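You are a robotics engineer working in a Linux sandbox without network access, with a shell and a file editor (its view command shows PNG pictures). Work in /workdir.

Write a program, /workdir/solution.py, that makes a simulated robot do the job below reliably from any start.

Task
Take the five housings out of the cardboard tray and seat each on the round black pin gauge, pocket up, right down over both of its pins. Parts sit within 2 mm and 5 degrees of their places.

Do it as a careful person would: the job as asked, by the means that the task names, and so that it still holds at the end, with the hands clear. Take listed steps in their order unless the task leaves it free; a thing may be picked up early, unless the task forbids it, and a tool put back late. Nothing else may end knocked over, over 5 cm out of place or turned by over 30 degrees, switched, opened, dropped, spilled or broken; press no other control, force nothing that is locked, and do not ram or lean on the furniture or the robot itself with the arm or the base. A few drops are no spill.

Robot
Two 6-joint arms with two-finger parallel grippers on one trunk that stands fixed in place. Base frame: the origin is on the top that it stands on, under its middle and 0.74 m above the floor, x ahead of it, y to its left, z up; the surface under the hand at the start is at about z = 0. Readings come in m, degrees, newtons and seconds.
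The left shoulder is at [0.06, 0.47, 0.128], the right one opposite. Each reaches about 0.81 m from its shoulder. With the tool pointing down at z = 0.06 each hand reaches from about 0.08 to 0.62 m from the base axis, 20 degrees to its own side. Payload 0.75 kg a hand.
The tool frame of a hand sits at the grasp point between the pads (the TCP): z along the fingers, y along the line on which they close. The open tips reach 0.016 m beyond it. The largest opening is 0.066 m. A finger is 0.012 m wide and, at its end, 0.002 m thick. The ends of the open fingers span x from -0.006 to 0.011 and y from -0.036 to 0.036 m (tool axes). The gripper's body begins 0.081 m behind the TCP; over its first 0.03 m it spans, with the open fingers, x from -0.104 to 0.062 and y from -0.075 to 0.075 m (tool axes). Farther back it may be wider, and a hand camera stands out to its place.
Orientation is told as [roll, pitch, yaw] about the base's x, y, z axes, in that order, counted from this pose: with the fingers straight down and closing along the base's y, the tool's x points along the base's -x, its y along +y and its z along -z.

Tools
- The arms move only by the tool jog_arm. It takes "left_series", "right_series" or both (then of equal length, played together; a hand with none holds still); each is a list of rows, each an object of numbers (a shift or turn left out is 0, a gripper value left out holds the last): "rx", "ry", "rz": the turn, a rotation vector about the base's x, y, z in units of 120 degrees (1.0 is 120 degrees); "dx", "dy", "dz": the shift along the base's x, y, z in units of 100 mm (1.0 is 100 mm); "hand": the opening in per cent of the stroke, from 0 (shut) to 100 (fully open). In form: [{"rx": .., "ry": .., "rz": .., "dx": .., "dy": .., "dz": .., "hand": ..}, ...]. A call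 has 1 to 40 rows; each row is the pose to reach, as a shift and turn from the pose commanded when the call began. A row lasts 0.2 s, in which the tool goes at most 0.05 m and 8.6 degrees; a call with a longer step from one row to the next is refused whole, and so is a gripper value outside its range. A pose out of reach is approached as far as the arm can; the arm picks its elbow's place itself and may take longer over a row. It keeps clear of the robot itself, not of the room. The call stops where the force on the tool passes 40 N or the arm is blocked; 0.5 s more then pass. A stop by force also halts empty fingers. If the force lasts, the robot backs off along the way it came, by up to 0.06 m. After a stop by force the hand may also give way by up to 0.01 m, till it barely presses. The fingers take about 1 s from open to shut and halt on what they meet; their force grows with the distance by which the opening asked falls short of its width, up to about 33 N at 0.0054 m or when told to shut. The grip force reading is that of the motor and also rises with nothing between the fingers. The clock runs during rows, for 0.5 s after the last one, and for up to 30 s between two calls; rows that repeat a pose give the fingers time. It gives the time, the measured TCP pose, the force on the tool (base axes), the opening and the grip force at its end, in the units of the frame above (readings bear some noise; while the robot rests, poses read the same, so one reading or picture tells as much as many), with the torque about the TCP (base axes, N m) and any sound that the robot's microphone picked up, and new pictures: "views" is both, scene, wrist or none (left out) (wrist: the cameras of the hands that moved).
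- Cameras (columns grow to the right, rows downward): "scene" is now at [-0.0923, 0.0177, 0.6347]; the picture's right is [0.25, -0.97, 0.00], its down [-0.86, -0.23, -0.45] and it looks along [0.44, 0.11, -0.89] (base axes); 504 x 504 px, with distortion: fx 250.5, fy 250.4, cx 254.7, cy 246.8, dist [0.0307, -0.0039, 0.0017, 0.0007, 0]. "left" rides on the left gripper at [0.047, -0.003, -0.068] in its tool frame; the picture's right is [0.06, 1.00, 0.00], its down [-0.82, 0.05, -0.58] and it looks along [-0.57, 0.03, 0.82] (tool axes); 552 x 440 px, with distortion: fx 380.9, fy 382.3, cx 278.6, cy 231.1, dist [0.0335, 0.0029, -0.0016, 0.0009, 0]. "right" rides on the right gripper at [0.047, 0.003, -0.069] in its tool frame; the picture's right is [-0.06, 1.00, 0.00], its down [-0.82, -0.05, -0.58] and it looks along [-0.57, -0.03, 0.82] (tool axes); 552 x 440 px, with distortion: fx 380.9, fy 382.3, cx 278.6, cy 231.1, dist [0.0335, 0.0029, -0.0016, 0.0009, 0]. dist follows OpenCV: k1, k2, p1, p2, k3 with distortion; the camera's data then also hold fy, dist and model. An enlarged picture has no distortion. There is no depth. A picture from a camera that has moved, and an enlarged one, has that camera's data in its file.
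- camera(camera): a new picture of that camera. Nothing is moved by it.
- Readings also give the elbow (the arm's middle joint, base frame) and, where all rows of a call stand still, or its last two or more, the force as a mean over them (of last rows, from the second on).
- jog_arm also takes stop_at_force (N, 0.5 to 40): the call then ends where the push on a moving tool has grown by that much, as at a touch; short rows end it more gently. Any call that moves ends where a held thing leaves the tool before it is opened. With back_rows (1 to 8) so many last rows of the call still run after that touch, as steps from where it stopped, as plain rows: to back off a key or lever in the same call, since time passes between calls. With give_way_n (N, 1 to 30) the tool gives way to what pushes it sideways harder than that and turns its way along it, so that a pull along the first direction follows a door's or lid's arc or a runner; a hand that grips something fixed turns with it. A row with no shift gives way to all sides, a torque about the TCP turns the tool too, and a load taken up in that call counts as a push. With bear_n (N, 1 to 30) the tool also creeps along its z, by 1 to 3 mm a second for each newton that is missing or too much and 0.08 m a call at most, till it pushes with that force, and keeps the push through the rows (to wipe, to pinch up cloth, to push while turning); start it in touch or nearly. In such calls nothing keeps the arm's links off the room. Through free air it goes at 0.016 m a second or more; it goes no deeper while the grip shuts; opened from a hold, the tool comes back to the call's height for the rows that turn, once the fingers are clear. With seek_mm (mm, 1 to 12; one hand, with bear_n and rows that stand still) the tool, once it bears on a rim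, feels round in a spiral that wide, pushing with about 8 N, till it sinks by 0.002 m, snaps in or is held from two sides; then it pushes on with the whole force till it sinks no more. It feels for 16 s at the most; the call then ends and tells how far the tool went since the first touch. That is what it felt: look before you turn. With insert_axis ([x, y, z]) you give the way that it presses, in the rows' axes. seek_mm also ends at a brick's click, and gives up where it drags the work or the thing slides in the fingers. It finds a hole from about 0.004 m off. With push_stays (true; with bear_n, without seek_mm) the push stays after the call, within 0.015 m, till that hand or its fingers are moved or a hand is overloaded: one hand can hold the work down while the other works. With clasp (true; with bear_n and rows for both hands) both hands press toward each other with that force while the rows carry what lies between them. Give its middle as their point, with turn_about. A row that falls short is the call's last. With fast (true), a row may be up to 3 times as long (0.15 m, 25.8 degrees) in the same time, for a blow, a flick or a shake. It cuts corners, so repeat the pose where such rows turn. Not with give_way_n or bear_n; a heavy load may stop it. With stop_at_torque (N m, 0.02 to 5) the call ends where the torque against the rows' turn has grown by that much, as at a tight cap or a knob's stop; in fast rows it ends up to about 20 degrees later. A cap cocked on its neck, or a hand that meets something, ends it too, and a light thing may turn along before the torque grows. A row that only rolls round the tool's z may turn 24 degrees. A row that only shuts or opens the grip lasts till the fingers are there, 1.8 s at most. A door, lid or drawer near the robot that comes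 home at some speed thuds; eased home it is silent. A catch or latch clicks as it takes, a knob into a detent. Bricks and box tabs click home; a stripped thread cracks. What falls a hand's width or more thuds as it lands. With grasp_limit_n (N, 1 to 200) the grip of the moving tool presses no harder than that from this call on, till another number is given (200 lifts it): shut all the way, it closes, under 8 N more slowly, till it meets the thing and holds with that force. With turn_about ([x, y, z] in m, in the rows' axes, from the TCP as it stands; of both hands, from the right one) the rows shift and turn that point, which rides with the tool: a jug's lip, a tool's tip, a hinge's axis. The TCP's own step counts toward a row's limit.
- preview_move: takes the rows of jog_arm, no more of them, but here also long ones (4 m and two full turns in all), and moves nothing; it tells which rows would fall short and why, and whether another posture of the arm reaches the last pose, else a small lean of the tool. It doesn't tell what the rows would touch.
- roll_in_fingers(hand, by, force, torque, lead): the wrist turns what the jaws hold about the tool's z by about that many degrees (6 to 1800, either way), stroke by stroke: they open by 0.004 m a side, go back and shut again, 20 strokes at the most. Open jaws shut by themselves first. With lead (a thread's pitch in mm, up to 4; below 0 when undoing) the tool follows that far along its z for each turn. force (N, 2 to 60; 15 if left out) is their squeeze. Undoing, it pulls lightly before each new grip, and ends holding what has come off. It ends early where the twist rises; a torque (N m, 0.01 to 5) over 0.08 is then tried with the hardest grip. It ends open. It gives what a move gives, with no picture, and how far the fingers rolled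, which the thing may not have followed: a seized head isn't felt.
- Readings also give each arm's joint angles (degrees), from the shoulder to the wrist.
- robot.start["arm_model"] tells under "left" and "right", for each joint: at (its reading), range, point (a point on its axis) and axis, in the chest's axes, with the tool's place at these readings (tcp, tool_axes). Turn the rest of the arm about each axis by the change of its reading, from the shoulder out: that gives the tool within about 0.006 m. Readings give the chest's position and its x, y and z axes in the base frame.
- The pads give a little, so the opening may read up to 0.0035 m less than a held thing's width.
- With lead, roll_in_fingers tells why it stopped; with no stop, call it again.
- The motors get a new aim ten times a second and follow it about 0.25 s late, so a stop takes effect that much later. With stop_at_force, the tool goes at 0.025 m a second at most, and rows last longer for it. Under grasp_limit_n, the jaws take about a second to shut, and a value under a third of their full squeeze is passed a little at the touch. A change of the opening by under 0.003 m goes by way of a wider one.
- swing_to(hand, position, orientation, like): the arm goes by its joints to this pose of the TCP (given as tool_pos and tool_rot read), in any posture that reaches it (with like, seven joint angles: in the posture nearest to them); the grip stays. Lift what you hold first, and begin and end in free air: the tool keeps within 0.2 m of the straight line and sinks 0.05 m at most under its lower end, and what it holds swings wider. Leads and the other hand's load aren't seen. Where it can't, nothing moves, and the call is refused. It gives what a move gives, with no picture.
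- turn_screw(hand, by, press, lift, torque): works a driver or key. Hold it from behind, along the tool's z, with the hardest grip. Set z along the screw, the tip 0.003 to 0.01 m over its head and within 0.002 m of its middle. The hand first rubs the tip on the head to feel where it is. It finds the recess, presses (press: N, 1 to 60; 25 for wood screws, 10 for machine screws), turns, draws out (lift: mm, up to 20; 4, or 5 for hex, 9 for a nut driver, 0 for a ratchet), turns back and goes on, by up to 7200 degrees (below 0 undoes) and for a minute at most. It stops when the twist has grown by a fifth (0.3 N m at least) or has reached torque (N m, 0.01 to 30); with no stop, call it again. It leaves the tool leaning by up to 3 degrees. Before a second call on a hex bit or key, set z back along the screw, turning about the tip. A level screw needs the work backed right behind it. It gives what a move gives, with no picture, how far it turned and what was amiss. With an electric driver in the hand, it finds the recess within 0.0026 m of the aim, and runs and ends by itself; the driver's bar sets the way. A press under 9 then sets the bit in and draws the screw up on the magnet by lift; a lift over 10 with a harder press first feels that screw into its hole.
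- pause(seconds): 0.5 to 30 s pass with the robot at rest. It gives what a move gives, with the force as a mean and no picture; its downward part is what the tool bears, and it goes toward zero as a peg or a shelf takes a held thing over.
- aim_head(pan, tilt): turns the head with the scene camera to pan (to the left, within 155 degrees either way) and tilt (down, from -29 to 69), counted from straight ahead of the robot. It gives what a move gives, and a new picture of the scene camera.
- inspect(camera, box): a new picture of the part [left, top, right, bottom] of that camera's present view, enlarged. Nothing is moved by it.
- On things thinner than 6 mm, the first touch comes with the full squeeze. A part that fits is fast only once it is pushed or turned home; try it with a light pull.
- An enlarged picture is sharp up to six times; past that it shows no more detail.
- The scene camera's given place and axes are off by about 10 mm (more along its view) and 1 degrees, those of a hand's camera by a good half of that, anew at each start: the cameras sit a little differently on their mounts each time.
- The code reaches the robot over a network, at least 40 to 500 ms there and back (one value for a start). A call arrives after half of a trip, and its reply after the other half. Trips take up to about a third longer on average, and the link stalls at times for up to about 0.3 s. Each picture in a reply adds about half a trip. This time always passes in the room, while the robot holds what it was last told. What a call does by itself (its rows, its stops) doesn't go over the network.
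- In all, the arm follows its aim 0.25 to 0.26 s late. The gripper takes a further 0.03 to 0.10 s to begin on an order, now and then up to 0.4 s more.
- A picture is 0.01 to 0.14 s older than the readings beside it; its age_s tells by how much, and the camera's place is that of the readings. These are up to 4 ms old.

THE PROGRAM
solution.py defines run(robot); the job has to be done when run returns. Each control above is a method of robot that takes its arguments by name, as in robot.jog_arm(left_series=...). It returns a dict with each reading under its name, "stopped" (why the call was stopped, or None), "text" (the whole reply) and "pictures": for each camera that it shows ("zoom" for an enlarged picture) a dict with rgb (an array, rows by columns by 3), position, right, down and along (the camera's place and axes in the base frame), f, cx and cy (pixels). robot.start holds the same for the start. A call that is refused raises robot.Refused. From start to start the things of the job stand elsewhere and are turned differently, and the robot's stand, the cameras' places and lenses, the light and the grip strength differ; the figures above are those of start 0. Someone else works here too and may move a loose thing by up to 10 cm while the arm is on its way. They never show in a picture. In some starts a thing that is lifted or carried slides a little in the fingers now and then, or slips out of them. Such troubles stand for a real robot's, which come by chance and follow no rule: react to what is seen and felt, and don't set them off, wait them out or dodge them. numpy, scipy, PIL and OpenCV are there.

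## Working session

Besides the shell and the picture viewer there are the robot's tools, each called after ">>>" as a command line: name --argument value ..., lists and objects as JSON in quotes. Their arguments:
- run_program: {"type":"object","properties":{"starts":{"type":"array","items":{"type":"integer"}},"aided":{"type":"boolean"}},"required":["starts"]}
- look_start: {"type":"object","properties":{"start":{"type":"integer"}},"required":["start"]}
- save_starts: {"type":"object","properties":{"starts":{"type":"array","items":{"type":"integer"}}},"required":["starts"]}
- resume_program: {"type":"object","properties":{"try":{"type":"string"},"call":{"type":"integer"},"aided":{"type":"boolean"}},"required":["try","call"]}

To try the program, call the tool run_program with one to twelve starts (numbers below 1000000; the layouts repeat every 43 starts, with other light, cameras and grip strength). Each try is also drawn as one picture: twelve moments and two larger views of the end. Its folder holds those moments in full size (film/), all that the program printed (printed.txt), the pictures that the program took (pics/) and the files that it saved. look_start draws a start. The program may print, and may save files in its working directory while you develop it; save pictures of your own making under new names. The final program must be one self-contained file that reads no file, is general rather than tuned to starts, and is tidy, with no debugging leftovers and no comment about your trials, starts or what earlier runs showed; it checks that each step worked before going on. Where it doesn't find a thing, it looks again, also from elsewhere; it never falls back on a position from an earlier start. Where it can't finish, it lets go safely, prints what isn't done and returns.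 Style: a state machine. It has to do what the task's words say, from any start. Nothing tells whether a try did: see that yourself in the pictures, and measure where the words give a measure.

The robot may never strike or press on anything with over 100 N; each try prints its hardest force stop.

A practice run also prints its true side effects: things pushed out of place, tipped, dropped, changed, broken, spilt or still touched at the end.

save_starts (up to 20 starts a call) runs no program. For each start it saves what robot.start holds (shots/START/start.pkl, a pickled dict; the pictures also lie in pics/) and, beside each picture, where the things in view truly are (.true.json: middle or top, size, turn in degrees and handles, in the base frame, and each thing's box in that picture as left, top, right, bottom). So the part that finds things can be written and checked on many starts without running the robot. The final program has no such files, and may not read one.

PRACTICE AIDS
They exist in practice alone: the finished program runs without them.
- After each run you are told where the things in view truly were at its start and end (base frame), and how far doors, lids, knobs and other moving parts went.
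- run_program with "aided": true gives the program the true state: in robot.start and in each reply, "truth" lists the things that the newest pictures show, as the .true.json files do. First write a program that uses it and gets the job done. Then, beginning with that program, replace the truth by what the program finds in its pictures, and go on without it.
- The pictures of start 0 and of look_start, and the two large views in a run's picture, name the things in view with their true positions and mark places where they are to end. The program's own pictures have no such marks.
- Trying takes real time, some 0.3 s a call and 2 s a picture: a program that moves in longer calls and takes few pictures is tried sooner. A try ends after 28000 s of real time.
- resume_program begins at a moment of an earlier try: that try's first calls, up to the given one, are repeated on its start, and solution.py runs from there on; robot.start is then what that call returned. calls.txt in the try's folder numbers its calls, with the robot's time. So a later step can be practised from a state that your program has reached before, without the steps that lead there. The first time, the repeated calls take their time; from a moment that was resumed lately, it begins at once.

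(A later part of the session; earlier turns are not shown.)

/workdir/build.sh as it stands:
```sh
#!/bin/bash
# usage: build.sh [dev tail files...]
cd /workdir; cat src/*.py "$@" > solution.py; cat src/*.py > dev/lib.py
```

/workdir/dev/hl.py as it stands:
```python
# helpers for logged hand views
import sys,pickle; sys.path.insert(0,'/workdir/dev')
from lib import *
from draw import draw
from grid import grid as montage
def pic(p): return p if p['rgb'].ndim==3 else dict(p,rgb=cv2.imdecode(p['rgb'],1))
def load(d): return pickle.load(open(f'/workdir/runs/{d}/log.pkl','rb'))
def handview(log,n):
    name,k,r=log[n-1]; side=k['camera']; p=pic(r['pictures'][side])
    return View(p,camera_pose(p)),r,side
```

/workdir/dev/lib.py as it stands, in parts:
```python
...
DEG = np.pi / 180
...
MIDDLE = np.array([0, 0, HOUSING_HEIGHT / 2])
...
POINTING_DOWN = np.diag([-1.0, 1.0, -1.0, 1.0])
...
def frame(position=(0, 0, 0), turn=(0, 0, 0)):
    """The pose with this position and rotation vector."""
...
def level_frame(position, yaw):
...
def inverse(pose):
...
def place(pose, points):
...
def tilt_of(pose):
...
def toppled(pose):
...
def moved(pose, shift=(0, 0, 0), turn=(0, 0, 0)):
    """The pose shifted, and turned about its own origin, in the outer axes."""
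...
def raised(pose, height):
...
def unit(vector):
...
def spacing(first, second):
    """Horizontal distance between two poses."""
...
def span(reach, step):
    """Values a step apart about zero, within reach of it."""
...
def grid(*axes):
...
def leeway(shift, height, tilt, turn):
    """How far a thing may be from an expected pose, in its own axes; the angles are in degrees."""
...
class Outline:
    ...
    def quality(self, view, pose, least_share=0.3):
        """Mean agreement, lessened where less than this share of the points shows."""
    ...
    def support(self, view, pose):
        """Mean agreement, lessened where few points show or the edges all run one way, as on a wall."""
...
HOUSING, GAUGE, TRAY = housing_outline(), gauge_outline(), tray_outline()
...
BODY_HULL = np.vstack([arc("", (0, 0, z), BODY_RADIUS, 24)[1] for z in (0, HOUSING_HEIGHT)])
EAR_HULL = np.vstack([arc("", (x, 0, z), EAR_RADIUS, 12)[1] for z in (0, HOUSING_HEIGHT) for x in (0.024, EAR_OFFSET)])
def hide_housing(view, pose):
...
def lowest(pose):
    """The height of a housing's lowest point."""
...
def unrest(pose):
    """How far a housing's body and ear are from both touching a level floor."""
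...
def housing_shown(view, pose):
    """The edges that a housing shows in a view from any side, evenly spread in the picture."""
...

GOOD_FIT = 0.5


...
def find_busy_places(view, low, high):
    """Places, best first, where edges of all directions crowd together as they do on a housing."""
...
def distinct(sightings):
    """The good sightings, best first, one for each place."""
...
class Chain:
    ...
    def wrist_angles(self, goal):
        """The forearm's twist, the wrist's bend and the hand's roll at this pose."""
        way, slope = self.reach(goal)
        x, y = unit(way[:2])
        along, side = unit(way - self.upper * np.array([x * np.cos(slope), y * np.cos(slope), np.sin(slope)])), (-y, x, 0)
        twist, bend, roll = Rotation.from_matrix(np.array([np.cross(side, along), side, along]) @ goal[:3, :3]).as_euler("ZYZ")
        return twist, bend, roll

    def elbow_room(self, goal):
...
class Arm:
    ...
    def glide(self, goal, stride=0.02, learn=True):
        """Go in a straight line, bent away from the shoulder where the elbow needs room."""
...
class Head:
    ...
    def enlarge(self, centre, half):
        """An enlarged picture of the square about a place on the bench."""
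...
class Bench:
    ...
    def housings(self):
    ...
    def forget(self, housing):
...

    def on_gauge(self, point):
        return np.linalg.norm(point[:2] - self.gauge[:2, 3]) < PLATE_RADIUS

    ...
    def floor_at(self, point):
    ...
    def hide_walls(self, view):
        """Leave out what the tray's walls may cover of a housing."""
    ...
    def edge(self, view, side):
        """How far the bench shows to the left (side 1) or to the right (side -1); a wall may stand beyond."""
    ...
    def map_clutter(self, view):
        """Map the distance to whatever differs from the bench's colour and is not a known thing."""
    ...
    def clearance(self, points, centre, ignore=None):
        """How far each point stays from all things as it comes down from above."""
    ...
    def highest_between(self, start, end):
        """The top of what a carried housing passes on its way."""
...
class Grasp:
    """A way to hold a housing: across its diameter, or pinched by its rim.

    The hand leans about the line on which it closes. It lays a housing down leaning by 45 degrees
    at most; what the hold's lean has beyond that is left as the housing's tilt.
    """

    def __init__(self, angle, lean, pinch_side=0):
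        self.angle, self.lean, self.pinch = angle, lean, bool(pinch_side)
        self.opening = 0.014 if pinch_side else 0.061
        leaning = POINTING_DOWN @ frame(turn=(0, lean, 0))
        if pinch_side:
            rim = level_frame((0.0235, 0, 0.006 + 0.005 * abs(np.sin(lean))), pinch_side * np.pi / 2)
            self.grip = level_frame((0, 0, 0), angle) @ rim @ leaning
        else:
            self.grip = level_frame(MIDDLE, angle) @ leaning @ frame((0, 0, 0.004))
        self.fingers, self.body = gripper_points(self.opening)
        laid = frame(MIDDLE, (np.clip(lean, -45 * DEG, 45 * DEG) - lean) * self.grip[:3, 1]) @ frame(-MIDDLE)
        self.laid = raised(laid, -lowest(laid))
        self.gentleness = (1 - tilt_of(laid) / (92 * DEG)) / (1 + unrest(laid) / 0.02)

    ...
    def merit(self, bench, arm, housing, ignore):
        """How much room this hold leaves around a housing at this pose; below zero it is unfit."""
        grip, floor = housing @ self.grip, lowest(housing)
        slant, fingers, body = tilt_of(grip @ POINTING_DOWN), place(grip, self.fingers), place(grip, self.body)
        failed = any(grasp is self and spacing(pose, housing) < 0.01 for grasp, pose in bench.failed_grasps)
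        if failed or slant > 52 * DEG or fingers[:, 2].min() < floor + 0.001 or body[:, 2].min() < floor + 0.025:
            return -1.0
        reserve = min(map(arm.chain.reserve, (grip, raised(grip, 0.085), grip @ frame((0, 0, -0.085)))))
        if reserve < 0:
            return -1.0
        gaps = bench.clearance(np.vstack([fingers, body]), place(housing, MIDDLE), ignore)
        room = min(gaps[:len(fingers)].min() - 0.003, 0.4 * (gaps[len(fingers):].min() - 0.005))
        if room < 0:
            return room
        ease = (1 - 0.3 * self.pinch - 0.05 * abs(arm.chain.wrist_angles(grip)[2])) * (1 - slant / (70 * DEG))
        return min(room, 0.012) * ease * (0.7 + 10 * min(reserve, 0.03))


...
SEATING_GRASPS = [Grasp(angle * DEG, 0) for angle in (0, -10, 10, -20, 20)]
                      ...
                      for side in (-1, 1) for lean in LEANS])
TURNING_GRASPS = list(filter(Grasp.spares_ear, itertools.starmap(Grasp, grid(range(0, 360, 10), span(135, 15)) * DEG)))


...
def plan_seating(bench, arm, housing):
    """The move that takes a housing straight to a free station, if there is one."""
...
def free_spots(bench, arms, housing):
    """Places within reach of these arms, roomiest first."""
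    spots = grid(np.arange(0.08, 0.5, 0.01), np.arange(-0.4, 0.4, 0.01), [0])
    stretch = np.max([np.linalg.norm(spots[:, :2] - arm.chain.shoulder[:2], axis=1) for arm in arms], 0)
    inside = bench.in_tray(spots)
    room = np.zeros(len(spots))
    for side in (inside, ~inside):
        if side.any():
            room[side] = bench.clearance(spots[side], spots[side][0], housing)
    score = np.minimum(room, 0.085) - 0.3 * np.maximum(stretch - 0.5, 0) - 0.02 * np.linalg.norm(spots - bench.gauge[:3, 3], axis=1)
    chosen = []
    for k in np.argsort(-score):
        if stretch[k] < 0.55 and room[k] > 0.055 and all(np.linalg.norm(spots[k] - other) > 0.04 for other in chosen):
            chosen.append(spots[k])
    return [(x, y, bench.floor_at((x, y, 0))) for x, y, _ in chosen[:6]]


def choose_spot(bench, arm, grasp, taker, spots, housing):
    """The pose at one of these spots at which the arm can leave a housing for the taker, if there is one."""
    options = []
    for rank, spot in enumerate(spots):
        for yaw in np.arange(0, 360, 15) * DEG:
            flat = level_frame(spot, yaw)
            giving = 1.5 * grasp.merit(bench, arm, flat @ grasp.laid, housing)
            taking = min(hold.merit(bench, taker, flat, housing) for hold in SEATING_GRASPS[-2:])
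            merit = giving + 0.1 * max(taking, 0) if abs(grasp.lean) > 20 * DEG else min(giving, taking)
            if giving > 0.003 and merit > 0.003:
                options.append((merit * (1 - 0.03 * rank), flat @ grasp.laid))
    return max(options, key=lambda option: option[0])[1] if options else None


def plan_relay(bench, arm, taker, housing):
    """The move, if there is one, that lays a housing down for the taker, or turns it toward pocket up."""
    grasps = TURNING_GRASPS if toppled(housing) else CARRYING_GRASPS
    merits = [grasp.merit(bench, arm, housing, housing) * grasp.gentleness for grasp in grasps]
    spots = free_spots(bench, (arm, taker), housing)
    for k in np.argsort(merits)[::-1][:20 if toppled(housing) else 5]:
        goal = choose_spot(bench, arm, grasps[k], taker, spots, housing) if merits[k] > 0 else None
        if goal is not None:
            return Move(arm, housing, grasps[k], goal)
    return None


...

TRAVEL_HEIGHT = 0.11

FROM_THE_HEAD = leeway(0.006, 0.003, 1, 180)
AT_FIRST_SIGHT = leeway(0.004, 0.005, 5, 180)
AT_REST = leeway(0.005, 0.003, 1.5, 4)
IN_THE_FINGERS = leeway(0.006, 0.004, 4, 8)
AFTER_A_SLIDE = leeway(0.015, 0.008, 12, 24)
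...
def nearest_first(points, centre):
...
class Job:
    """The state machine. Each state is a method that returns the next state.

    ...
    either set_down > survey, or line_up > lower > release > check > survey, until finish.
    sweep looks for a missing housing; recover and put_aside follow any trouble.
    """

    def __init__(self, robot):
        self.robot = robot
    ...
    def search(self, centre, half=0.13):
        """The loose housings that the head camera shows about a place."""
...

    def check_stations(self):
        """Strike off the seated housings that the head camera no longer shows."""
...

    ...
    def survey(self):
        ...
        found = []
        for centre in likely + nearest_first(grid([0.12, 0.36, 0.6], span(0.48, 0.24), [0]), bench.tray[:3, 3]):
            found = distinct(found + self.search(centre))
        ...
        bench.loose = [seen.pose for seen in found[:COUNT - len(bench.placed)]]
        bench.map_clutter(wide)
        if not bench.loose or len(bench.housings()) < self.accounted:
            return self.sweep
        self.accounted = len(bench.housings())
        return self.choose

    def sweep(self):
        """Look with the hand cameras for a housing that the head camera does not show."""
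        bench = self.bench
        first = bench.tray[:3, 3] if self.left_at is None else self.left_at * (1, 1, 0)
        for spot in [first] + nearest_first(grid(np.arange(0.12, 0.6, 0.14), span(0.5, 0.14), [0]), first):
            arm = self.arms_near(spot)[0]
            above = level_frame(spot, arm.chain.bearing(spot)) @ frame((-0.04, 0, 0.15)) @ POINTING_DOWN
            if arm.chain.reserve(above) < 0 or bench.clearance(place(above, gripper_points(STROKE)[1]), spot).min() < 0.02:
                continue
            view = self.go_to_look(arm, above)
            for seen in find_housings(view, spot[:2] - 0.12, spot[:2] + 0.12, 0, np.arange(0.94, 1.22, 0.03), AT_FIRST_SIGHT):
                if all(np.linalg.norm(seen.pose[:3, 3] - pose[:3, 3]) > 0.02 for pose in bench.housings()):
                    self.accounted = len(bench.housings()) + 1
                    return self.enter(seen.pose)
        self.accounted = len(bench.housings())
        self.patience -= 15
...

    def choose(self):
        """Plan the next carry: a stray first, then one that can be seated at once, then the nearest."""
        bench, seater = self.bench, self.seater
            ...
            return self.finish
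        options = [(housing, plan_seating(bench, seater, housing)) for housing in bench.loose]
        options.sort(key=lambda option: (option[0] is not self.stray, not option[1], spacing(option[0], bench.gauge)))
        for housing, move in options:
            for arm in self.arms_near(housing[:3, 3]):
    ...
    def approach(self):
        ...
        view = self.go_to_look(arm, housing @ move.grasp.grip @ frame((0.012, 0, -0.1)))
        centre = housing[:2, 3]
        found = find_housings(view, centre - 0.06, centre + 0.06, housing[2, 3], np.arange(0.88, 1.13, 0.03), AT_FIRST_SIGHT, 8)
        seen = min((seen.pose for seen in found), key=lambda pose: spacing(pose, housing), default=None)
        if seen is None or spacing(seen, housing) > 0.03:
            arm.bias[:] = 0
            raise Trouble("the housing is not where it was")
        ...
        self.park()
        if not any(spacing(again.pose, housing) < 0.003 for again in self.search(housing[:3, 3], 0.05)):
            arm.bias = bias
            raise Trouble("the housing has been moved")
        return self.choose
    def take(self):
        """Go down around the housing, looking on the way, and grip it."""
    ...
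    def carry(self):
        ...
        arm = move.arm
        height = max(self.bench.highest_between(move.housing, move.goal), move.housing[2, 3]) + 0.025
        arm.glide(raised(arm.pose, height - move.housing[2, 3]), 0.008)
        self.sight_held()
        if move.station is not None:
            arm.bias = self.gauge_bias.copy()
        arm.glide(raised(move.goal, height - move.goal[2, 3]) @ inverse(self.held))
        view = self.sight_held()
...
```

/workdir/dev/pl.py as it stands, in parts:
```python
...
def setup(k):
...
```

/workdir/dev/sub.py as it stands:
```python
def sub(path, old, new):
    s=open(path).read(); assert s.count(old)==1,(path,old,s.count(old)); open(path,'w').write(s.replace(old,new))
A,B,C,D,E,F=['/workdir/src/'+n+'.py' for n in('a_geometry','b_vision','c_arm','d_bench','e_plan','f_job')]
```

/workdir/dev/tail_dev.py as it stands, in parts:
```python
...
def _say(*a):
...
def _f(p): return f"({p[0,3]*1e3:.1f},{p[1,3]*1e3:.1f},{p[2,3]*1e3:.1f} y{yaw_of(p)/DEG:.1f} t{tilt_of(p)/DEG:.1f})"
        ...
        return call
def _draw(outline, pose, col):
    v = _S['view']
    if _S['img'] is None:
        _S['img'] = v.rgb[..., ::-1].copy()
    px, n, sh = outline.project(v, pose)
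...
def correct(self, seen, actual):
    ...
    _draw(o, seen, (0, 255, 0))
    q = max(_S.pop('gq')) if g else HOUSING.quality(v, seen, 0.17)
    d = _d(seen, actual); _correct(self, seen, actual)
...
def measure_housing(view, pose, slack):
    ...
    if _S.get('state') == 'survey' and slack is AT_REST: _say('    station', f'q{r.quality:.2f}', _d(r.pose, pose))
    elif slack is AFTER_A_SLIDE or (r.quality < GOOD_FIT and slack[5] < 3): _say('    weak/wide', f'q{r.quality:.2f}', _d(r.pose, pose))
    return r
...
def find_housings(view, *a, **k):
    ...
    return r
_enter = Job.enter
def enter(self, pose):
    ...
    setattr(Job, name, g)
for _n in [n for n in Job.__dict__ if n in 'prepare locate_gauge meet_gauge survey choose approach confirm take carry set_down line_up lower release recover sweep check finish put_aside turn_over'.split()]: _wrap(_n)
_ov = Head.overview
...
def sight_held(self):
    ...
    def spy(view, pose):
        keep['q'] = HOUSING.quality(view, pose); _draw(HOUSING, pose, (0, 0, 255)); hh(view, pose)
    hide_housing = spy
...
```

```bash
cd /workdir/dev && python3 - <<'EOF'
from sub import *
sub(C,'''        twist, bend, roll = Rotation.from_matrix(np.array([np.cross(side, along), side, along]) @ goal[:3, :3]).as_euler("ZYZ")
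        return twist, bend, roll
''','''        return Rotation.from_matrix(np.array([np.cross(side, along), side, along]) @ goal[:3, :3]).as_euler("ZYZ")
''')
sub(F,'''AT_REST = leeway''','''WHEN_TOPPLED = leeway(0.018, 0.006, 5, 20)
AT_REST = leeway''')
sub(F,'''    sweep looks for a missing housing; recover and put_aside follow any trouble.
''','''    seek and sweep look for a missing housing; recover and put_aside follow any trouble.
''')
sub(F,'''    def check_stations(self):''','''    def search_toppled(self, view, centre, half, but=None):
        """The housings, lying any way, that a picture shows about a place besides the known ones."""
        bench = self.bench
        bench.hide_walls(view)
        for pose in bench.housings():
            if pose is not but:
                hide_housing(view, pose)
        places = find_busy_places(view, centre[:2] - half, centre[:2] + half)[:3]
        found = (find_toppled(view, spot, bench.floor_at(spot)) for spot in places)
        return list(itertools.islice((seen for seen in found if seen.quality > CLEAR_FIT and not bench.given_up(seen.pose)), 1))

    def find_again(self, view, housing):
        """The pose at which a hand camera shows a housing that it has come to take."""
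        centre = place(housing, MIDDLE)
        found = []
        if not toppled(housing):
            found = find_housings(view, centre[:2] - 0.06, centre[:2] + 0.06, housing[2, 3], np.arange(0.88, 1.13, 0.03), AT_FIRST_SIGHT, 8)
            found = [seen for seen in found if spacing(seen.pose, housing) < 0.03]
        if not found:
            found = self.search_toppled(view, centre, 0.04, housing)
        if toppled(housing):
            expected = measure_housing(view, housing, WHEN_TOPPLED)
            found = [seen for seen in found if seen.quality > expected.quality + 0.04] or distinct([expected])
        return found[0].pose if found and spacing(found[0].pose, housing) < 0.04 else None

    def check_stations(self):''')
sub(F,'''        bench.map_clutter(wide)
        if not bench.loose or len(bench.housings()) < self.accounted:
            return self.sweep
        self.accounted = len(bench.housings())
        return self.choose

''','''        if not bench.loose or len(bench.housings()) < self.accounted:
            return self.seek
        self.accounted = len(bench.housings())
        return self.choose

    def seek(self):
        """Look with the head camera for a housing that does not lie flat on the bench."""
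        bench = self.bench
        first = bench.tray[:3, 3] if self.left_at is None else self.left_at
        for centre in [first] + nearest_first(TILES, first)[:6]:
            for seen in self.search_toppled(self.head.enlarge(centre, 0.15), centre, 0.13):
                bench.loose.append(seen.pose)
                self.accounted = len(bench.housings())
                self.stray = seen.pose if bench.on_gauge(seen.pose[:3, 3]) else None
                return self.choose
        return self.sweep

''')
sub(F,'''nearest_first(grid([0.12, 0.36, 0.6], span(0.48, 0.24), [0]), bench.tray[:3, 3])''','''nearest_first(TILES, bench.tray[:3, 3])''')
sub(F,'''TRAVEL_HEIGHT = 0.11
''','''TRAVEL_HEIGHT = 0.11
TILES = grid([0.12, 0.36, 0.6], span(0.48, 0.24), [0])
''')
sub(F,'''        first = bench.tray[:3, 3] if self.left_at is None else self.left_at * (1, 1, 0)
        for spot in [first]''','''        bench.map_clutter(self.head.wide)
        first = bench.tray[:3, 3] if self.left_at is None else self.left_at * (1, 1, 0)
        for spot in [first]''')
sub(F,'''            for seen in find_housings(view, spot[:2] - 0.12, spot[:2] + 0.12, 0, np.arange(0.94, 1.22, 0.03), AT_FIRST_SIGHT):
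                if all(np.linalg.norm(seen.pose[:3, 3] - pose[:3, 3]) > 0.02 for pose in bench.housings()):
                    self.accounted = len(bench.housings()) + 1
                    return self.enter(seen.pose)
''','''            found = find_housings(view, spot[:2] - 0.1, spot[:2] + 0.1, 0, np.arange(0.94, 1.22, 0.03), AT_FIRST_SIGHT)
            for seen in bench.unknown(view, found) or bench.unknown(view, self.search_toppled(view, spot, 0.08)):
                self.accounted = len(bench.housings()) + 1
                return self.enter(seen.pose)
''')
sub(D,'''    def on_gauge(self, point):''','''    def unknown(self, view, sightings):
        """The sightings that are not in line with a known housing."""
        def apart(seen, pose):
            first, second = place(seen, MIDDLE) - view.eye, place(pose, MIDDLE) - view.eye
            return np.linalg.norm(np.cross(unit(first), second)) > 0.03

        return [seen for seen in sightings if all(apart(seen.pose, pose) for pose in self.housings())]

    def given_up(self, pose):
        """Whether taking a housing at this place has failed so often that there may be none."""
        return sum(spacing(pose, tried) < 0.02 for _, tried in self.failed_grasps) > 3

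    def on_gauge(self, point):''')
sub(B,'''GOOD_FIT = 0.5
''','''GOOD_FIT, CLEAR_FIT = 0.5, 0.57
''')
sub(F,'''        """Plan the next carry: a stray first, then one that can be seated at once, then the nearest."""''','''        """Plan the next carry: a fallen housing first, then one that can be seated at once, then the nearest."""''')
sub(F,'''        options = [(housing, plan_seating(bench, seater, housing)) for housing in bench.loose]
        options.sort(key=lambda option: (option[0] is not self.stray, not option[1], spacing(option[0], bench.gauge)))
''','''        bench.map_clutter(self.head.wide)
        options = [(housing, plan_seating(bench, seater, housing)) for housing in bench.loose]
        options.sort(key=lambda option: (option[0] is not self.stray, not toppled(option[0]), not option[1], spacing(option[0], bench.gauge)))
''')
sub(F,'''        centre = housing[:2, 3]
        found = find_housings(view, centre - 0.06, centre + 0.06, housing[2, 3], np.arange(0.88, 1.13, 0.03), AT_FIRST_SIGHT, 8)
        seen = min((seen.pose for seen in found), key=lambda pose: spacing(pose, housing), default=None)
        if seen is None or spacing(seen, housing) > 0.03:
''','''        seen = self.find_again(view, housing)
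        if seen is None:
''')
sub(F,'''        if not any(spacing(again.pose, housing) < 0.003 for again in self.search(housing[:3, 3], 0.05)):
            arm.bias = bias
''','''        view = self.head.enlarge(housing[:3, 3], 0.07)
        self.bench.hide_walls(view)
        again = measure_housing(view, housing, FROM_THE_HEAD)
        if again.quality < GOOD_FIT or spacing(again.pose, housing) > 0.003:
            arm.bias = bias
''')
sub(F,'''        height = max(self.bench.highest_between(move.housing, move.goal), move.housing[2, 3]) + 0.025
        arm.glide(raised(arm.pose, height - move.housing[2, 3]), 0.008)
''','''        height = max(self.bench.highest_between(move.housing, move.goal), lowest(move.housing)) + 0.025
        arm.glide(raised(arm.pose, height - lowest(move.housing)), 0.008)
''')
sub(F,"height - move.goal[2, 3])","height - lowest(move.goal))")
sub('tail_dev.py',"survey choose","survey seek choose")
sub('tail_dev.py',"def _draw(outline, pose, col):\n    v = _S['view']\n","def _draw(outline, pose, col):\n    v = _S['view']\n    if outline is HOUSING and place(inverse(pose), v.eye)[2] < 0.55 * np.linalg.norm(place(inverse(pose), v.eye)): outline = housing_shown(v, pose)\n")
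sub('tail_dev.py',"_enter = Job.enter","""_ft = find_toppled
def find_toppled(view, spot, floor):
    _S['quiet'] = 1; r = _ft(view, spot, floor); _S['quiet'] = 0
    _say('    toppled?', spot.round(3), _f(r.pose), f'q{r.quality:.2f}', 'n', r.pose[:3, 2].round(2), 'x', r.pose[:3, 0].round(2))
    if view is _S['view']: _draw(HOUSING, r.pose, (255, 0, 255))
    return r
_enter = Job.enter""")
sub('tail_dev.py',"    elif slack is AFTER_A_SLIDE or","    elif slack is AFTER_A_SLIDE or slack is WHEN_TOPPLED or")
sub('tail_dev.py',"else HOUSING.quality(v, seen, 0.17)","else _S['seen'].quality if toppled(seen) else HOUSING.quality(v, seen, 0.17)")
sub('tail_dev.py',"keep['q'] = HOUSING.quality(view, pose);","keep['q'] = housing_shown(view, pose).support(view, pose) if abs(self.move.grasp.lean) > 0.3 else HOUSING.quality(view, pose);")
EOF
cd .. && ./build.sh dev/tail_dev.py && cd dev && cat > t8.py <<'EOF'
from pl import *
import multiprocessing as mp
def one(seed):
    rng=np.random.default_rng(seed); k=int(rng.integers(43)); b,arms,seater,leaf=setup(k)
    h0=b.loose.pop(int(rng.integers(len(b.loose))))
    for _ in range(int(rng.integers(4))): b.loose.pop(int(rng.integers(len(b.loose))))
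    kind=['edge','edge','upside'][seed%3]
    for _ in range(1000):
        u=rng.uniform(0,1); c=h0[:3,3]*(1-u*0.6)+b.gauge[:3,3]*u*0.6+np.r_[rng.normal(0,0.03,2),0]
        R=level_frame((*c[:2],0),rng.uniform(0,7))@(frame(turn=(0,np.pi/2,0))@level_frame((0,0,0),rng.choice([-1,1])*57.4*DEG) if kind=='edge' else frame(turn=(0,np.pi,0)))@frame(-MIDDLE)
        h=raised(R,b.floor_at(c)-lowest(R))
        pts=place(h,np.vstack([BODY_HULL,EAR_HULL]))
        if not b.on_gauge(c) and b.clearance(pts,c).min()>0: break
    gap=b.clearance(pts,c).min()
    b.loose.append(h); txt=f'{seed} L{k} {kind} {c[:2]} gap{gap*1e3:.0f}:'; t=time.time()
    for step in range(3):
        m=None
        for a in sorted(arms,key=lambda a:np.linalg.norm(a.chain.shoulder-h[:3,3])): m=m or plan_relay(b,a,seater,h)
        if not m: txt+=' STUCK'; break
        g=m.grasp; txt+=f" {m.arm.side[0]} a{g.angle/DEG:.0f} l{g.lean/DEG:.0f} slant{tilt_of(h@g.grip@POINTING_DOWN)/DEG:.0f} m{g.merit(b,m.arm,h,h)*1e3:.1f} ->t{tilt_of(m.goal)/DEG:.0f} u{unrest(m.goal)*1e3:.0f};"
        if tilt_of(m.goal)<65*DEG: break
        b.forget(h); h=min((m.goal@frame(MIDDLE)@level_frame((0,0,0),y*DEG)@frame(-MIDDLE) for y in range(-90,90)),key=unrest); h=raised(h,lowest(m.goal)-lowest(h)); b.loose.append(h)
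    return txt+f' {time.time()-t:.0f}s'
if __name__=='__main__':
    for k in range(43): setup(k)
    with mp.Pool(2) as P:
        for t in P.imap(one,range(int(sys.argv[1]),int(sys.argv[2]))): print(t,flush=True)
EOF
OMP_NUM_THREADS=1 OPENBLAS_NUM_THREADS=1 python3 t8.py 0 60
```

```text
0 L36 edge [0.288 0.001] gap27: STUCK 4s
1 L20 edge [0.326 0.017] gap12: l a50 l-120 slant31 m4.3 ->t75 u3; l a50 l-105 slant31 m6.0 ->t60 u3; 10s
2 L36 upside [0.306 0.089] gap26: STUCK 1s
3 L34 edge [0.299 0.343] gap11: STUCK 0s
4 L31 edge [ 0.228 -0.111] gap29: r a50 l-75 slant17 m8.2 ->t30 u2; 3s
5 L28 upside [0.149 0.03 ] gap36: STUCK 0s
6 L19 edge [0.314 0.138] gap38: l a330 l-90 slant27 m5.6 ->t45 u8; 17s
7 L40 edge [0.395 0.118] gap39: l a310 l-90 slant7 m10.2 ->t45 u2; 4s
8 L30 upside [0.333 0.044] gap29: STUCK 0s
9 L18 edge [0.381 0.041] gap33: l a340 l-105 slant40 m1.4 ->t60 u12; 12s
10 L33 edge [0.309 0.045] gap17: l a340 l-75 slant40 m2.2 ->t30 u7; 13s
11 L5 upside [0.148 0.174] gap18: STUCK 4s
12 L26 edge [0.26 0.19] gap26: l a300 l-90 slant3 m10.3 ->t45 u1; 1s
13 L38 edge [ 0.246 -0.053] gap10: r a150 l105 slant31 m0.6 ->t60 u10; 7s
14 L6 upside [ 0.337 -0.085] gap14: r a180 l135 slant45 m0.6 ->t90 u16; r a310 l-75 slant17 m8.6 ->t30 u2; 3s
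15 L40 edge [0.357 0.151] gap72: l a40 l-75 slant23 m6.5 ->t30 u4; 6s
16 L23 edge [0.23  0.121] gap10: STUCK 0s
17 L31 upside [ 0.137 -0.13 ] gap79: r a150 l135 slant45 m3.4 ->t90 u11; r a50 l-90 slant7 m8.7 ->t45 u2; 8s
18 L38 edge [0.211 0.164] gap54: STUCK 16s
19 L25 edge [0.317 0.028] gap45: l a310 l-90 slant7 m7.4 ->t45 u2; 4s
20 L38 upside [0.255 0.155] gap46: STUCK 0s
21 L12 edge [0.357 0.102] gap46: r a50 l-120 slant31 m6.0 ->t75 u3; r a50 l-60 slant16 m8.6 ->t15 u1; 26s
22 L33 edge [0.418 0.05 ] gap9: l a40 l-105 slant23 m2.2 ->t60 u7; 4s
23 L1 upside [ 0.186 -0.066] gap5: STUCK 0s
24 L16 edge [0.298 0.061] gap77: l a40 l-90 slant17 m8.7 ->t45 u5; 9s
25 L21 edge [0.256 0.194] gap23: r a330 l-120 slant40 m1.6 ->t75 u11; r a310 l-60 slant16 m8.8 ->t15 u1; 21s
26 L37 upside [0.374 0.208] gap3: STUCK 0s
27 L0 edge [0.301 0.173] gap35: l a50 l-75 slant17 m9.1 ->t30 u2; 1s
28 L28 edge [ 0.152 -0.035] gap46: r a310 l-90 slant7 m10.2 ->t45 u2; 4s
29 L40 upside [0.325 0.249] gap1: STUCK 3s
30 L4 edge [0.324 0.163] gap63: l a320 l-75 slant23 m5.0 ->t30 u4; 6s
31 L23 edge [ 0.245 -0.107] gap23: r a50 l-90 slant7 m10.1 ->t45 u2; 2s
32 L37 upside [0.362 0.191] gap33: l a150 l135 slant45 m1.5 ->t90 u11; r a50 l-75 slant17 m6.0 ->t30 u2; 6s
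33 L37 edge [0.384 0.098] gap19: l a310 l-75 slant17 m8.1 ->t30 u2; 5s
34 L2 edge [0.261 0.31 ] gap0: STUCK 1s
35 L4 upside [0.354 0.001] gap12: STUCK 0s
36 L16 edge [0.256 0.033] gap21: l a300 l-90 slant3 m10.7 ->t45 u1; 1s
37 L6 edge [0.42  0.169] gap15: l a330 l-90 slant27 m6.8 ->t45 u8; 7s
38 L10 upside [0.289 0.146] gap21: r a170 l135 slant45 m0.8 ->t90 u15; r a50 l-75 slant17 m8.6 ->t30 u2; 3s
39 L42 edge [0.283 0.017] gap1: STUCK 0s
40 L24 edge [0.314 0.026] gap40: r a50 l-105 slant17 m7.2 ->t60 u3; 17s
41 L28 upside [ 0.136 -0.02 ] gap49: STUCK 0s
42 L3 edge [ 0.259 -0.018] gap15: r a40 l-75 slant23 m0.8 ->t30 u4; 6s
43 L21 edge [0.321 0.017] gap39: r a300 l-90 slant3 m8.0 ->t45 u1; 11s
44 L28 upside [0.323 0.071] gap41: STUCK 0s
45 L39 edge [ 0.275 -0.029] gap5: STUCK 0s
46 L21 edge [ 0.238 -0.143] gap10: r a60 l-90 slant3 m7.6 ->t45 u1; 3s
47 L4 upside [0.31  0.087] gap60: STUCK 1s
48 L5 edge [0.296 0.076] gap8: l a330 l-105 slant31 m5.2 ->t60 u10; 2s
49 L1 edge [ 0.207 -0.075] gap28: l a40 l-90 slant17 m7.3 ->t45 u5; 3s
50 L33 upside [ 0.398 -0.057] gap9: STUCK 0s
51 L16 edge [ 0.255 -0.026] gap17: r a310 l-90 slant7 m9.6 ->t45 u2; 2s
52 L41 edge [ 0.376 -0.08 ] gap13: r a310 l-105 slant17 m1.1 ->t60 u3; 2s
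53 L32 upside [0.29  0.039] gap10: STUCK 1s
54 L13 edge [0.384 0.168] gap7: STUCK 4s
55 L41 edge [ 0.177 -0.065] gap3: r a20 l-90 slant37 m1.7 ->t45 u10; 3s
56 L15 upside [ 0.375 -0.089] gap14: STUCK 0s
57 L2 edge [0.321 0.108] gap20: l a50 l-90 slant7 m9.3 ->t45 u2; 5s
58 L21 edge [0.314 0.152] gap5: r a210 l120 slant40 m0.2 ->t75 u11; r a50 l-60 slant16 m8.6 ->t15 u1; 8s
59 L33 upside [0.344 0.049] gap27: STUCK 0s
```

```bash
cd /workdir/dev && python3 - <<'EOF'
from sub import *
sub(E,'''    The hand leans about the line on which it closes. It lays a housing down leaning by 45 degrees
    at most; what the hold's lean has beyond that is left as the housing's tilt.
    """

    def __init__(self, angle, lean, pinch_side=0):''','''    Against the housing's axis, the hand leans about the line on which it closes. It lays the
    housing down with no more than a given slant; the rest of the lean is left as the housing's
    tilt, from which it falls flat if that is under 60 degrees, and else may stand on its edge.
    """

    def __init__(self, angle, lean, pinch_side=0, slant=20 * DEG):''')
sub(E,"np.clip(lean, -45 * DEG, 45 * DEG)","np.clip(lean, -slant, slant)")
sub(E,"self.gentleness = (1 - tilt_of(laid) / (92 * DEG)) / (1 + unrest(laid) / 0.02)","self.promise = np.interp(tilt_of(laid) / DEG, [0, 55, 75, 100, 115, 180], [1, 0.6, 0.2, 0.15, 0.01, 0.005]) / (1 + unrest(laid) / 0.02)")
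sub(E,"grasp.gentleness","grasp.promise")
sub(E,"any(grasp is self and spacing(pose, housing) < 0.01 for","any(np.array_equal(grasp.grip, self.grip) and spacing(pose, housing) < 0.01 for")
sub(E,'''TURNING_GRASPS = list(filter(Grasp.spares_ear, itertools.starmap(Grasp, grid(range(0, 360, 10), span(135, 15)) * DEG)))
''','''TURNING_GRASPS = list(filter(Grasp.spares_ear, (Grasp(angle * DEG, lean * DEG, 0, slant * DEG) for angle, lean, slant
                                                in grid(range(0, 360, 10), span(180, 15), (20, 35, 50)) if slant < abs(lean) + 21)))
''')
sub(E,'''            giving = 1.5 * grasp.merit(bench, arm, flat @ grasp.laid, housing)
            taking = min(hold.merit(bench, taker, flat, housing) for hold in SEATING_GRASPS[-2:])
            merit = giving + 0.1 * max(taking, 0) if abs(grasp.lean) > 20 * DEG else min(giving, taking)
            if giving > 0.003 and merit > 0.003:
                options.append((merit * (1 - 0.03 * rank), flat @ grasp.laid))
''','''            merit = 1.5 * grasp.merit(bench, arm, flat @ grasp.laid, housing)
            if merit > 0.002 and abs(grasp.lean) < 20 * DEG:
                merit = min(merit, *(hold.merit(bench, taker, flat, housing) for hold in SEATING_GRASPS[-2:]))
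            if merit > 0.002:
                options.append((merit * (1 - 0.03 * rank), flat @ grasp.laid))
''')
sub(E,"[:20 if toppled(housing) else 5]","[:100 if toppled(housing) else 5]")
sub(E,"chosen[:6]","chosen[:10]")
sub('t8.py',"for step in range(3)","for step in range(5)")
sub('t8.py',"""        b.forget(h); h=min(""","""        b.forget(h); m.goal=moved(m.goal,turn=np.cross((0,0,1),m.goal[:3,2])/np.sin(tilt_of(m.goal))*((90 if tilt_of(m.goal)<108*DEG else 180)*DEG-tilt_of(m.goal))); m.goal=raised(m.goal,b.floor_at(m.goal[:3,3])-lowest(m.goal)); h=min(""")
sub('t8.py',"range(-90,90)","sorted(range(-90,90),key=abs)")
sub('t8.py',"key=unrest","key=lambda p:round(unrest(p),4)")
EOF
cd .. && ./build.sh dev/tail_dev.py && cd dev && python3 -c "
import time;t=time.time()
import lib;print(len(lib.TURNING_GRASPS),time.time()-t)"; OMP_NUM_THREADS=1 OPENBLAS_NUM_THREADS=1 python3 t8.py 0 60
```

```text
1252 3.861431360244751
0 L36 edge [0.288 0.001] gap27: l a60 l-90 slant3 m7.4 ->t55 u1; 1s
1 L20 edge [0.326 0.017] gap12: l a240 l90 slant3 m2.3 ->t55 u1; 1s
2 L36 upside [0.306 0.089] gap26: l a310 l-180 slant0 m6.5 ->t160 u1; l a190 l180 slant0 m4.4 ->t160 u5; l a150 l180 slant0 m4.8 ->t160 u4; l a140 l-165 slant15 m5.4 ->t145 u21; l a310 l-165 slant15 m5.5 ->t130 u3; 9s
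3 L34 edge [0.299 0.343] gap11: STUCK 1s
4 L31 edge [ 0.228 -0.111] gap29: r a60 l-90 slant3 m10.3 ->t40 u1; 1s
5 L28 upside [0.149 0.03 ] gap36: l a220 l180 slant0 m11.9 ->t145 u4; l a210 l-150 slant30 m1.6 ->t100 u38; r a130 l105 slant18 m2.8 ->t70 u3; r a120 l90 slant3 m11.4 ->t55 u1; 7s
6 L19 edge [0.314 0.138] gap38: l a300 l-90 slant3 m10.8 ->t55 u1; 2s
7 L40 edge [0.395 0.118] gap39: l a300 l-90 slant3 m11.1 ->t40 u1; 1s
8 L30 upside [0.333 0.044] gap29: l a310 l-180 slant0 m11.0 ->t130 u3; r a180 l-150 slant30 m3.3 ->t100 u42; STUCK 5s
9 L18 edge [0.381 0.041] gap33: l a300 l-90 slant3 m9.5 ->t40 u1; 1s
10 L33 edge [0.309 0.045] gap17: l a130 l90 slant7 m9.4 ->t55 u3; 1s
11 L5 upside [0.148 0.174] gap18: l a0 l135 slant45 m2.6 ->t100 u42; r a120 l90 slant30 m0.2 ->t55 u1; 3s
12 L26 edge [0.26 0.19] gap26: l a120 l90 slant3 m11.0 ->t55 u1; 1s
13 L38 edge [ 0.246 -0.053] gap10: r a130 l90 slant7 m3.1 ->t55 u3; 1s
14 L6 upside [ 0.337 -0.085] gap14: r a30 l-150 slant30 m3.0 ->t100 u11; r a60 l-90 slant3 m10.7 ->t40 u1; 4s
15 L40 edge [0.357 0.151] gap72: l a60 l-90 slant3 m11.5 ->t40 u1; 1s
16 L23 edge [0.23  0.121] gap10: STUCK 1s
17 L31 upside [ 0.137 -0.13 ] gap79: r a310 l-150 slant30 m6.4 ->t100 u3; r a300 l-90 slant3 m10.6 ->t40 u1; 4s
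18 L38 edge [0.211 0.164] gap54: l a300 l-90 slant3 m10.8 ->t55 u1; 1s
19 L25 edge [0.317 0.028] gap45: l a300 l-90 slant3 m10.8 ->t40 u1; 1s
20 L38 upside [0.255 0.155] gap46: l a50 l-180 slant0 m11.6 ->t145 u2; r a320 l-180 slant0 m10.6 ->t130 u6; r a310 l-150 slant30 m3.3 ->t100 u3; r a300 l-90 slant3 m10.6 ->t40 u1; 7s
21 L12 edge [0.357 0.102] gap46: l a60 l-90 slant3 m10.3 ->t40 u1; 1s
22 L33 edge [0.418 0.05 ] gap9: l a40 l-105 slant23 m2.2 ->t55 u6; 1s
23 L1 upside [ 0.186 -0.066] gap5: l a50 l-180 slant0 m8.5 ->t130 u3; l a310 l-150 slant30 m6.8 ->t100 u3; l a300 l-90 slant3 m10.6 ->t40 u1; 7s
24 L16 edge [0.298 0.061] gap77: l a60 l-90 slant3 m11.0 ->t55 u1; 3s
25 L21 edge [0.256 0.194] gap23: l a310 l-75 slant17 m8.5 ->t40 u2; 1s
26 L37 upside [0.374 0.208] gap3: l a310 l-180 slant0 m11.3 ->t130 u3; l a170 l-150 slant30 m5.6 ->t100 u41; r a60 l-90 slant21 m6.6 ->t40 u1; 5s
27 L0 edge [0.301 0.173] gap35: l a60 l-90 slant3 m11.4 ->t40 u1; 1s
28 L28 edge [ 0.152 -0.035] gap46: r a310 l-90 slant7 m10.2 ->t40 u2; 1s
29 L40 upside [0.325 0.249] gap1: l a320 l-150 slant30 m4.7 ->t100 u8; r a130 l120 slant31 m4.9 ->t85 u4; r a300 l-90 slant3 m10.1 ->t40 u1; 5s
30 L4 edge [0.324 0.163] gap63: l a120 l90 slant3 m11.5 ->t55 u1; 1s
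31 L23 edge [ 0.245 -0.107] gap23: r a50 l-90 slant7 m10.1 ->t40 u2; 1s
32 L37 upside [0.362 0.191] gap33: l a320 l-150 slant30 m5.9 ->t100 u8; r a120 l90 slant3 m10.2 ->t55 u1; 3s
33 L37 edge [0.384 0.098] gap19: l a300 l-90 slant3 m9.6 ->t40 u1; 1s
34 L2 edge [0.261 0.31 ] gap0: l a300 l-90 slant3 m2.3 ->t55 u1; 1s
35 L4 upside [0.354 0.001] gap12: l a230 l165 slant15 m1.1 ->t130 u3; l a310 l-180 slant0 m11.4 ->t130 u3; r a160 l-150 slant30 m3.3 ->t100 u40; r a60 l-90 slant11 m9.4 ->t40 u1; 7s
36 L16 edge [0.256 0.033] gap21: l a300 l-90 slant3 m10.7 ->t55 u1; 2s
37 L6 edge [0.42  0.169] gap15: l a310 l-105 slant17 m8.9 ->t55 u3; 1s
38 L10 upside [0.289 0.146] gap21: l a350 l-150 slant30 m5.5 ->t100 u15; r a130 l105 slant17 m2.0 ->t70 u3; r a120 l90 slant3 m11.3 ->t55 u1; 5s
39 L42 edge [0.283 0.017] gap1: STUCK 1s
40 L24 edge [0.314 0.026] gap40: l a60 l-90 slant3 m10.2 ->t55 u1; 2s
41 L28 upside [ 0.136 -0.02 ] gap49: r a220 l180 slant0 m11.0 ->t145 u4; r a310 l-150 slant30 m3.3 ->t100 u3; r a300 l-90 slant3 m10.5 ->t40 u1; 6s
42 L3 edge [ 0.259 -0.018] gap15: r a240 l90 slant3 m11.5 ->t55 u1; 1s
43 L21 edge [0.321 0.017] gap39: l a120 l90 slant3 m11.1 ->t55 u1; 1s
44 L28 upside [0.323 0.071] gap41: l a50 l-180 slant0 m11.2 ->t145 u2; r a310 l-150 slant30 m2.4 ->t100 u3; r a300 l-90 slant3 m10.5 ->t40 u1; 6s
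45 L39 edge [ 0.275 -0.029] gap5: STUCK 1s
46 L21 edge [ 0.238 -0.143] gap10: r a60 l-90 slant3 m7.6 ->t40 u1; 1s
47 L4 upside [0.31  0.087] gap60: l a0 l-150 slant30 m3.9 ->t100 u15; r a40 l-105 slant23 m6.2 ->t55 u6; 3s
48 L5 edge [0.296 0.076] gap8: l a320 l-90 slant17 m3.2 ->t55 u6; 1s
49 L1 edge [ 0.207 -0.075] gap28: l a50 l-105 slant17 m8.9 ->t55 u3; 2s
50 L33 upside [ 0.398 -0.057] gap9: r a310 l-180 slant0 m5.1 ->t130 u3; r a310 l-150 slant30 m3.3 ->t100 u3; r a300 l-90 slant3 m10.7 ->t40 u1; 5s
51 L16 edge [ 0.255 -0.026] gap17: r a310 l-90 slant7 m9.6 ->t40 u2; 1s
52 L41 edge [ 0.376 -0.08 ] gap13: r a310 l-105 slant17 m1.1 ->t55 u3; 1s
53 L32 upside [0.29  0.039] gap10: l a130 l135 slant45 m1.8 ->t100 u3; l a300 l-90 slant3 m9.2 ->t40 u1; 3s
54 L13 edge [0.384 0.168] gap7: l a230 l105 slant17 m3.4 ->t70 u3; l a50 l-75 slant17 m5.9 ->t40 u2; 2s
55 L41 edge [ 0.177 -0.065] gap3: r a210 l90 slant27 m2.2 ->t55 u9; 1s
56 L15 upside [ 0.375 -0.089] gap14: r a170 l-150 slant30 m3.2 ->t100 u41; r a60 l-90 slant21 m7.8 ->t40 u1; 3s
57 L2 edge [0.321 0.108] gap20: l a60 l-90 slant3 m10.2 ->t55 u1; 1s
58 L21 edge [0.314 0.152] gap5: l a240 l90 slant3 m3.5 ->t55 u1; 1s
59 L33 upside [0.344 0.049] gap27: l a50 l-180 slant0 m11.7 ->t130 u3; r a310 l-150 slant30 m2.6 ->t100 u3; r a300 l-90 slant3 m10.7 ->t40 u1; 4s
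```

```bash
cd /workdir && wc -l src/*.py && cat build.sh
```

```text
  126 src/a_geometry.py
  586 src/b_vision.py
  252 src/c_arm.py
  164 src/d_bench.py
  136 src/e_plan.py
  472 src/f_job.py
 1736 total
#!/bin/bash
# usage: build.sh [dev tail files...]
cd /workdir; cat src/*.py "$@" > solution.py; cat src/*.py > dev/lib.py
```

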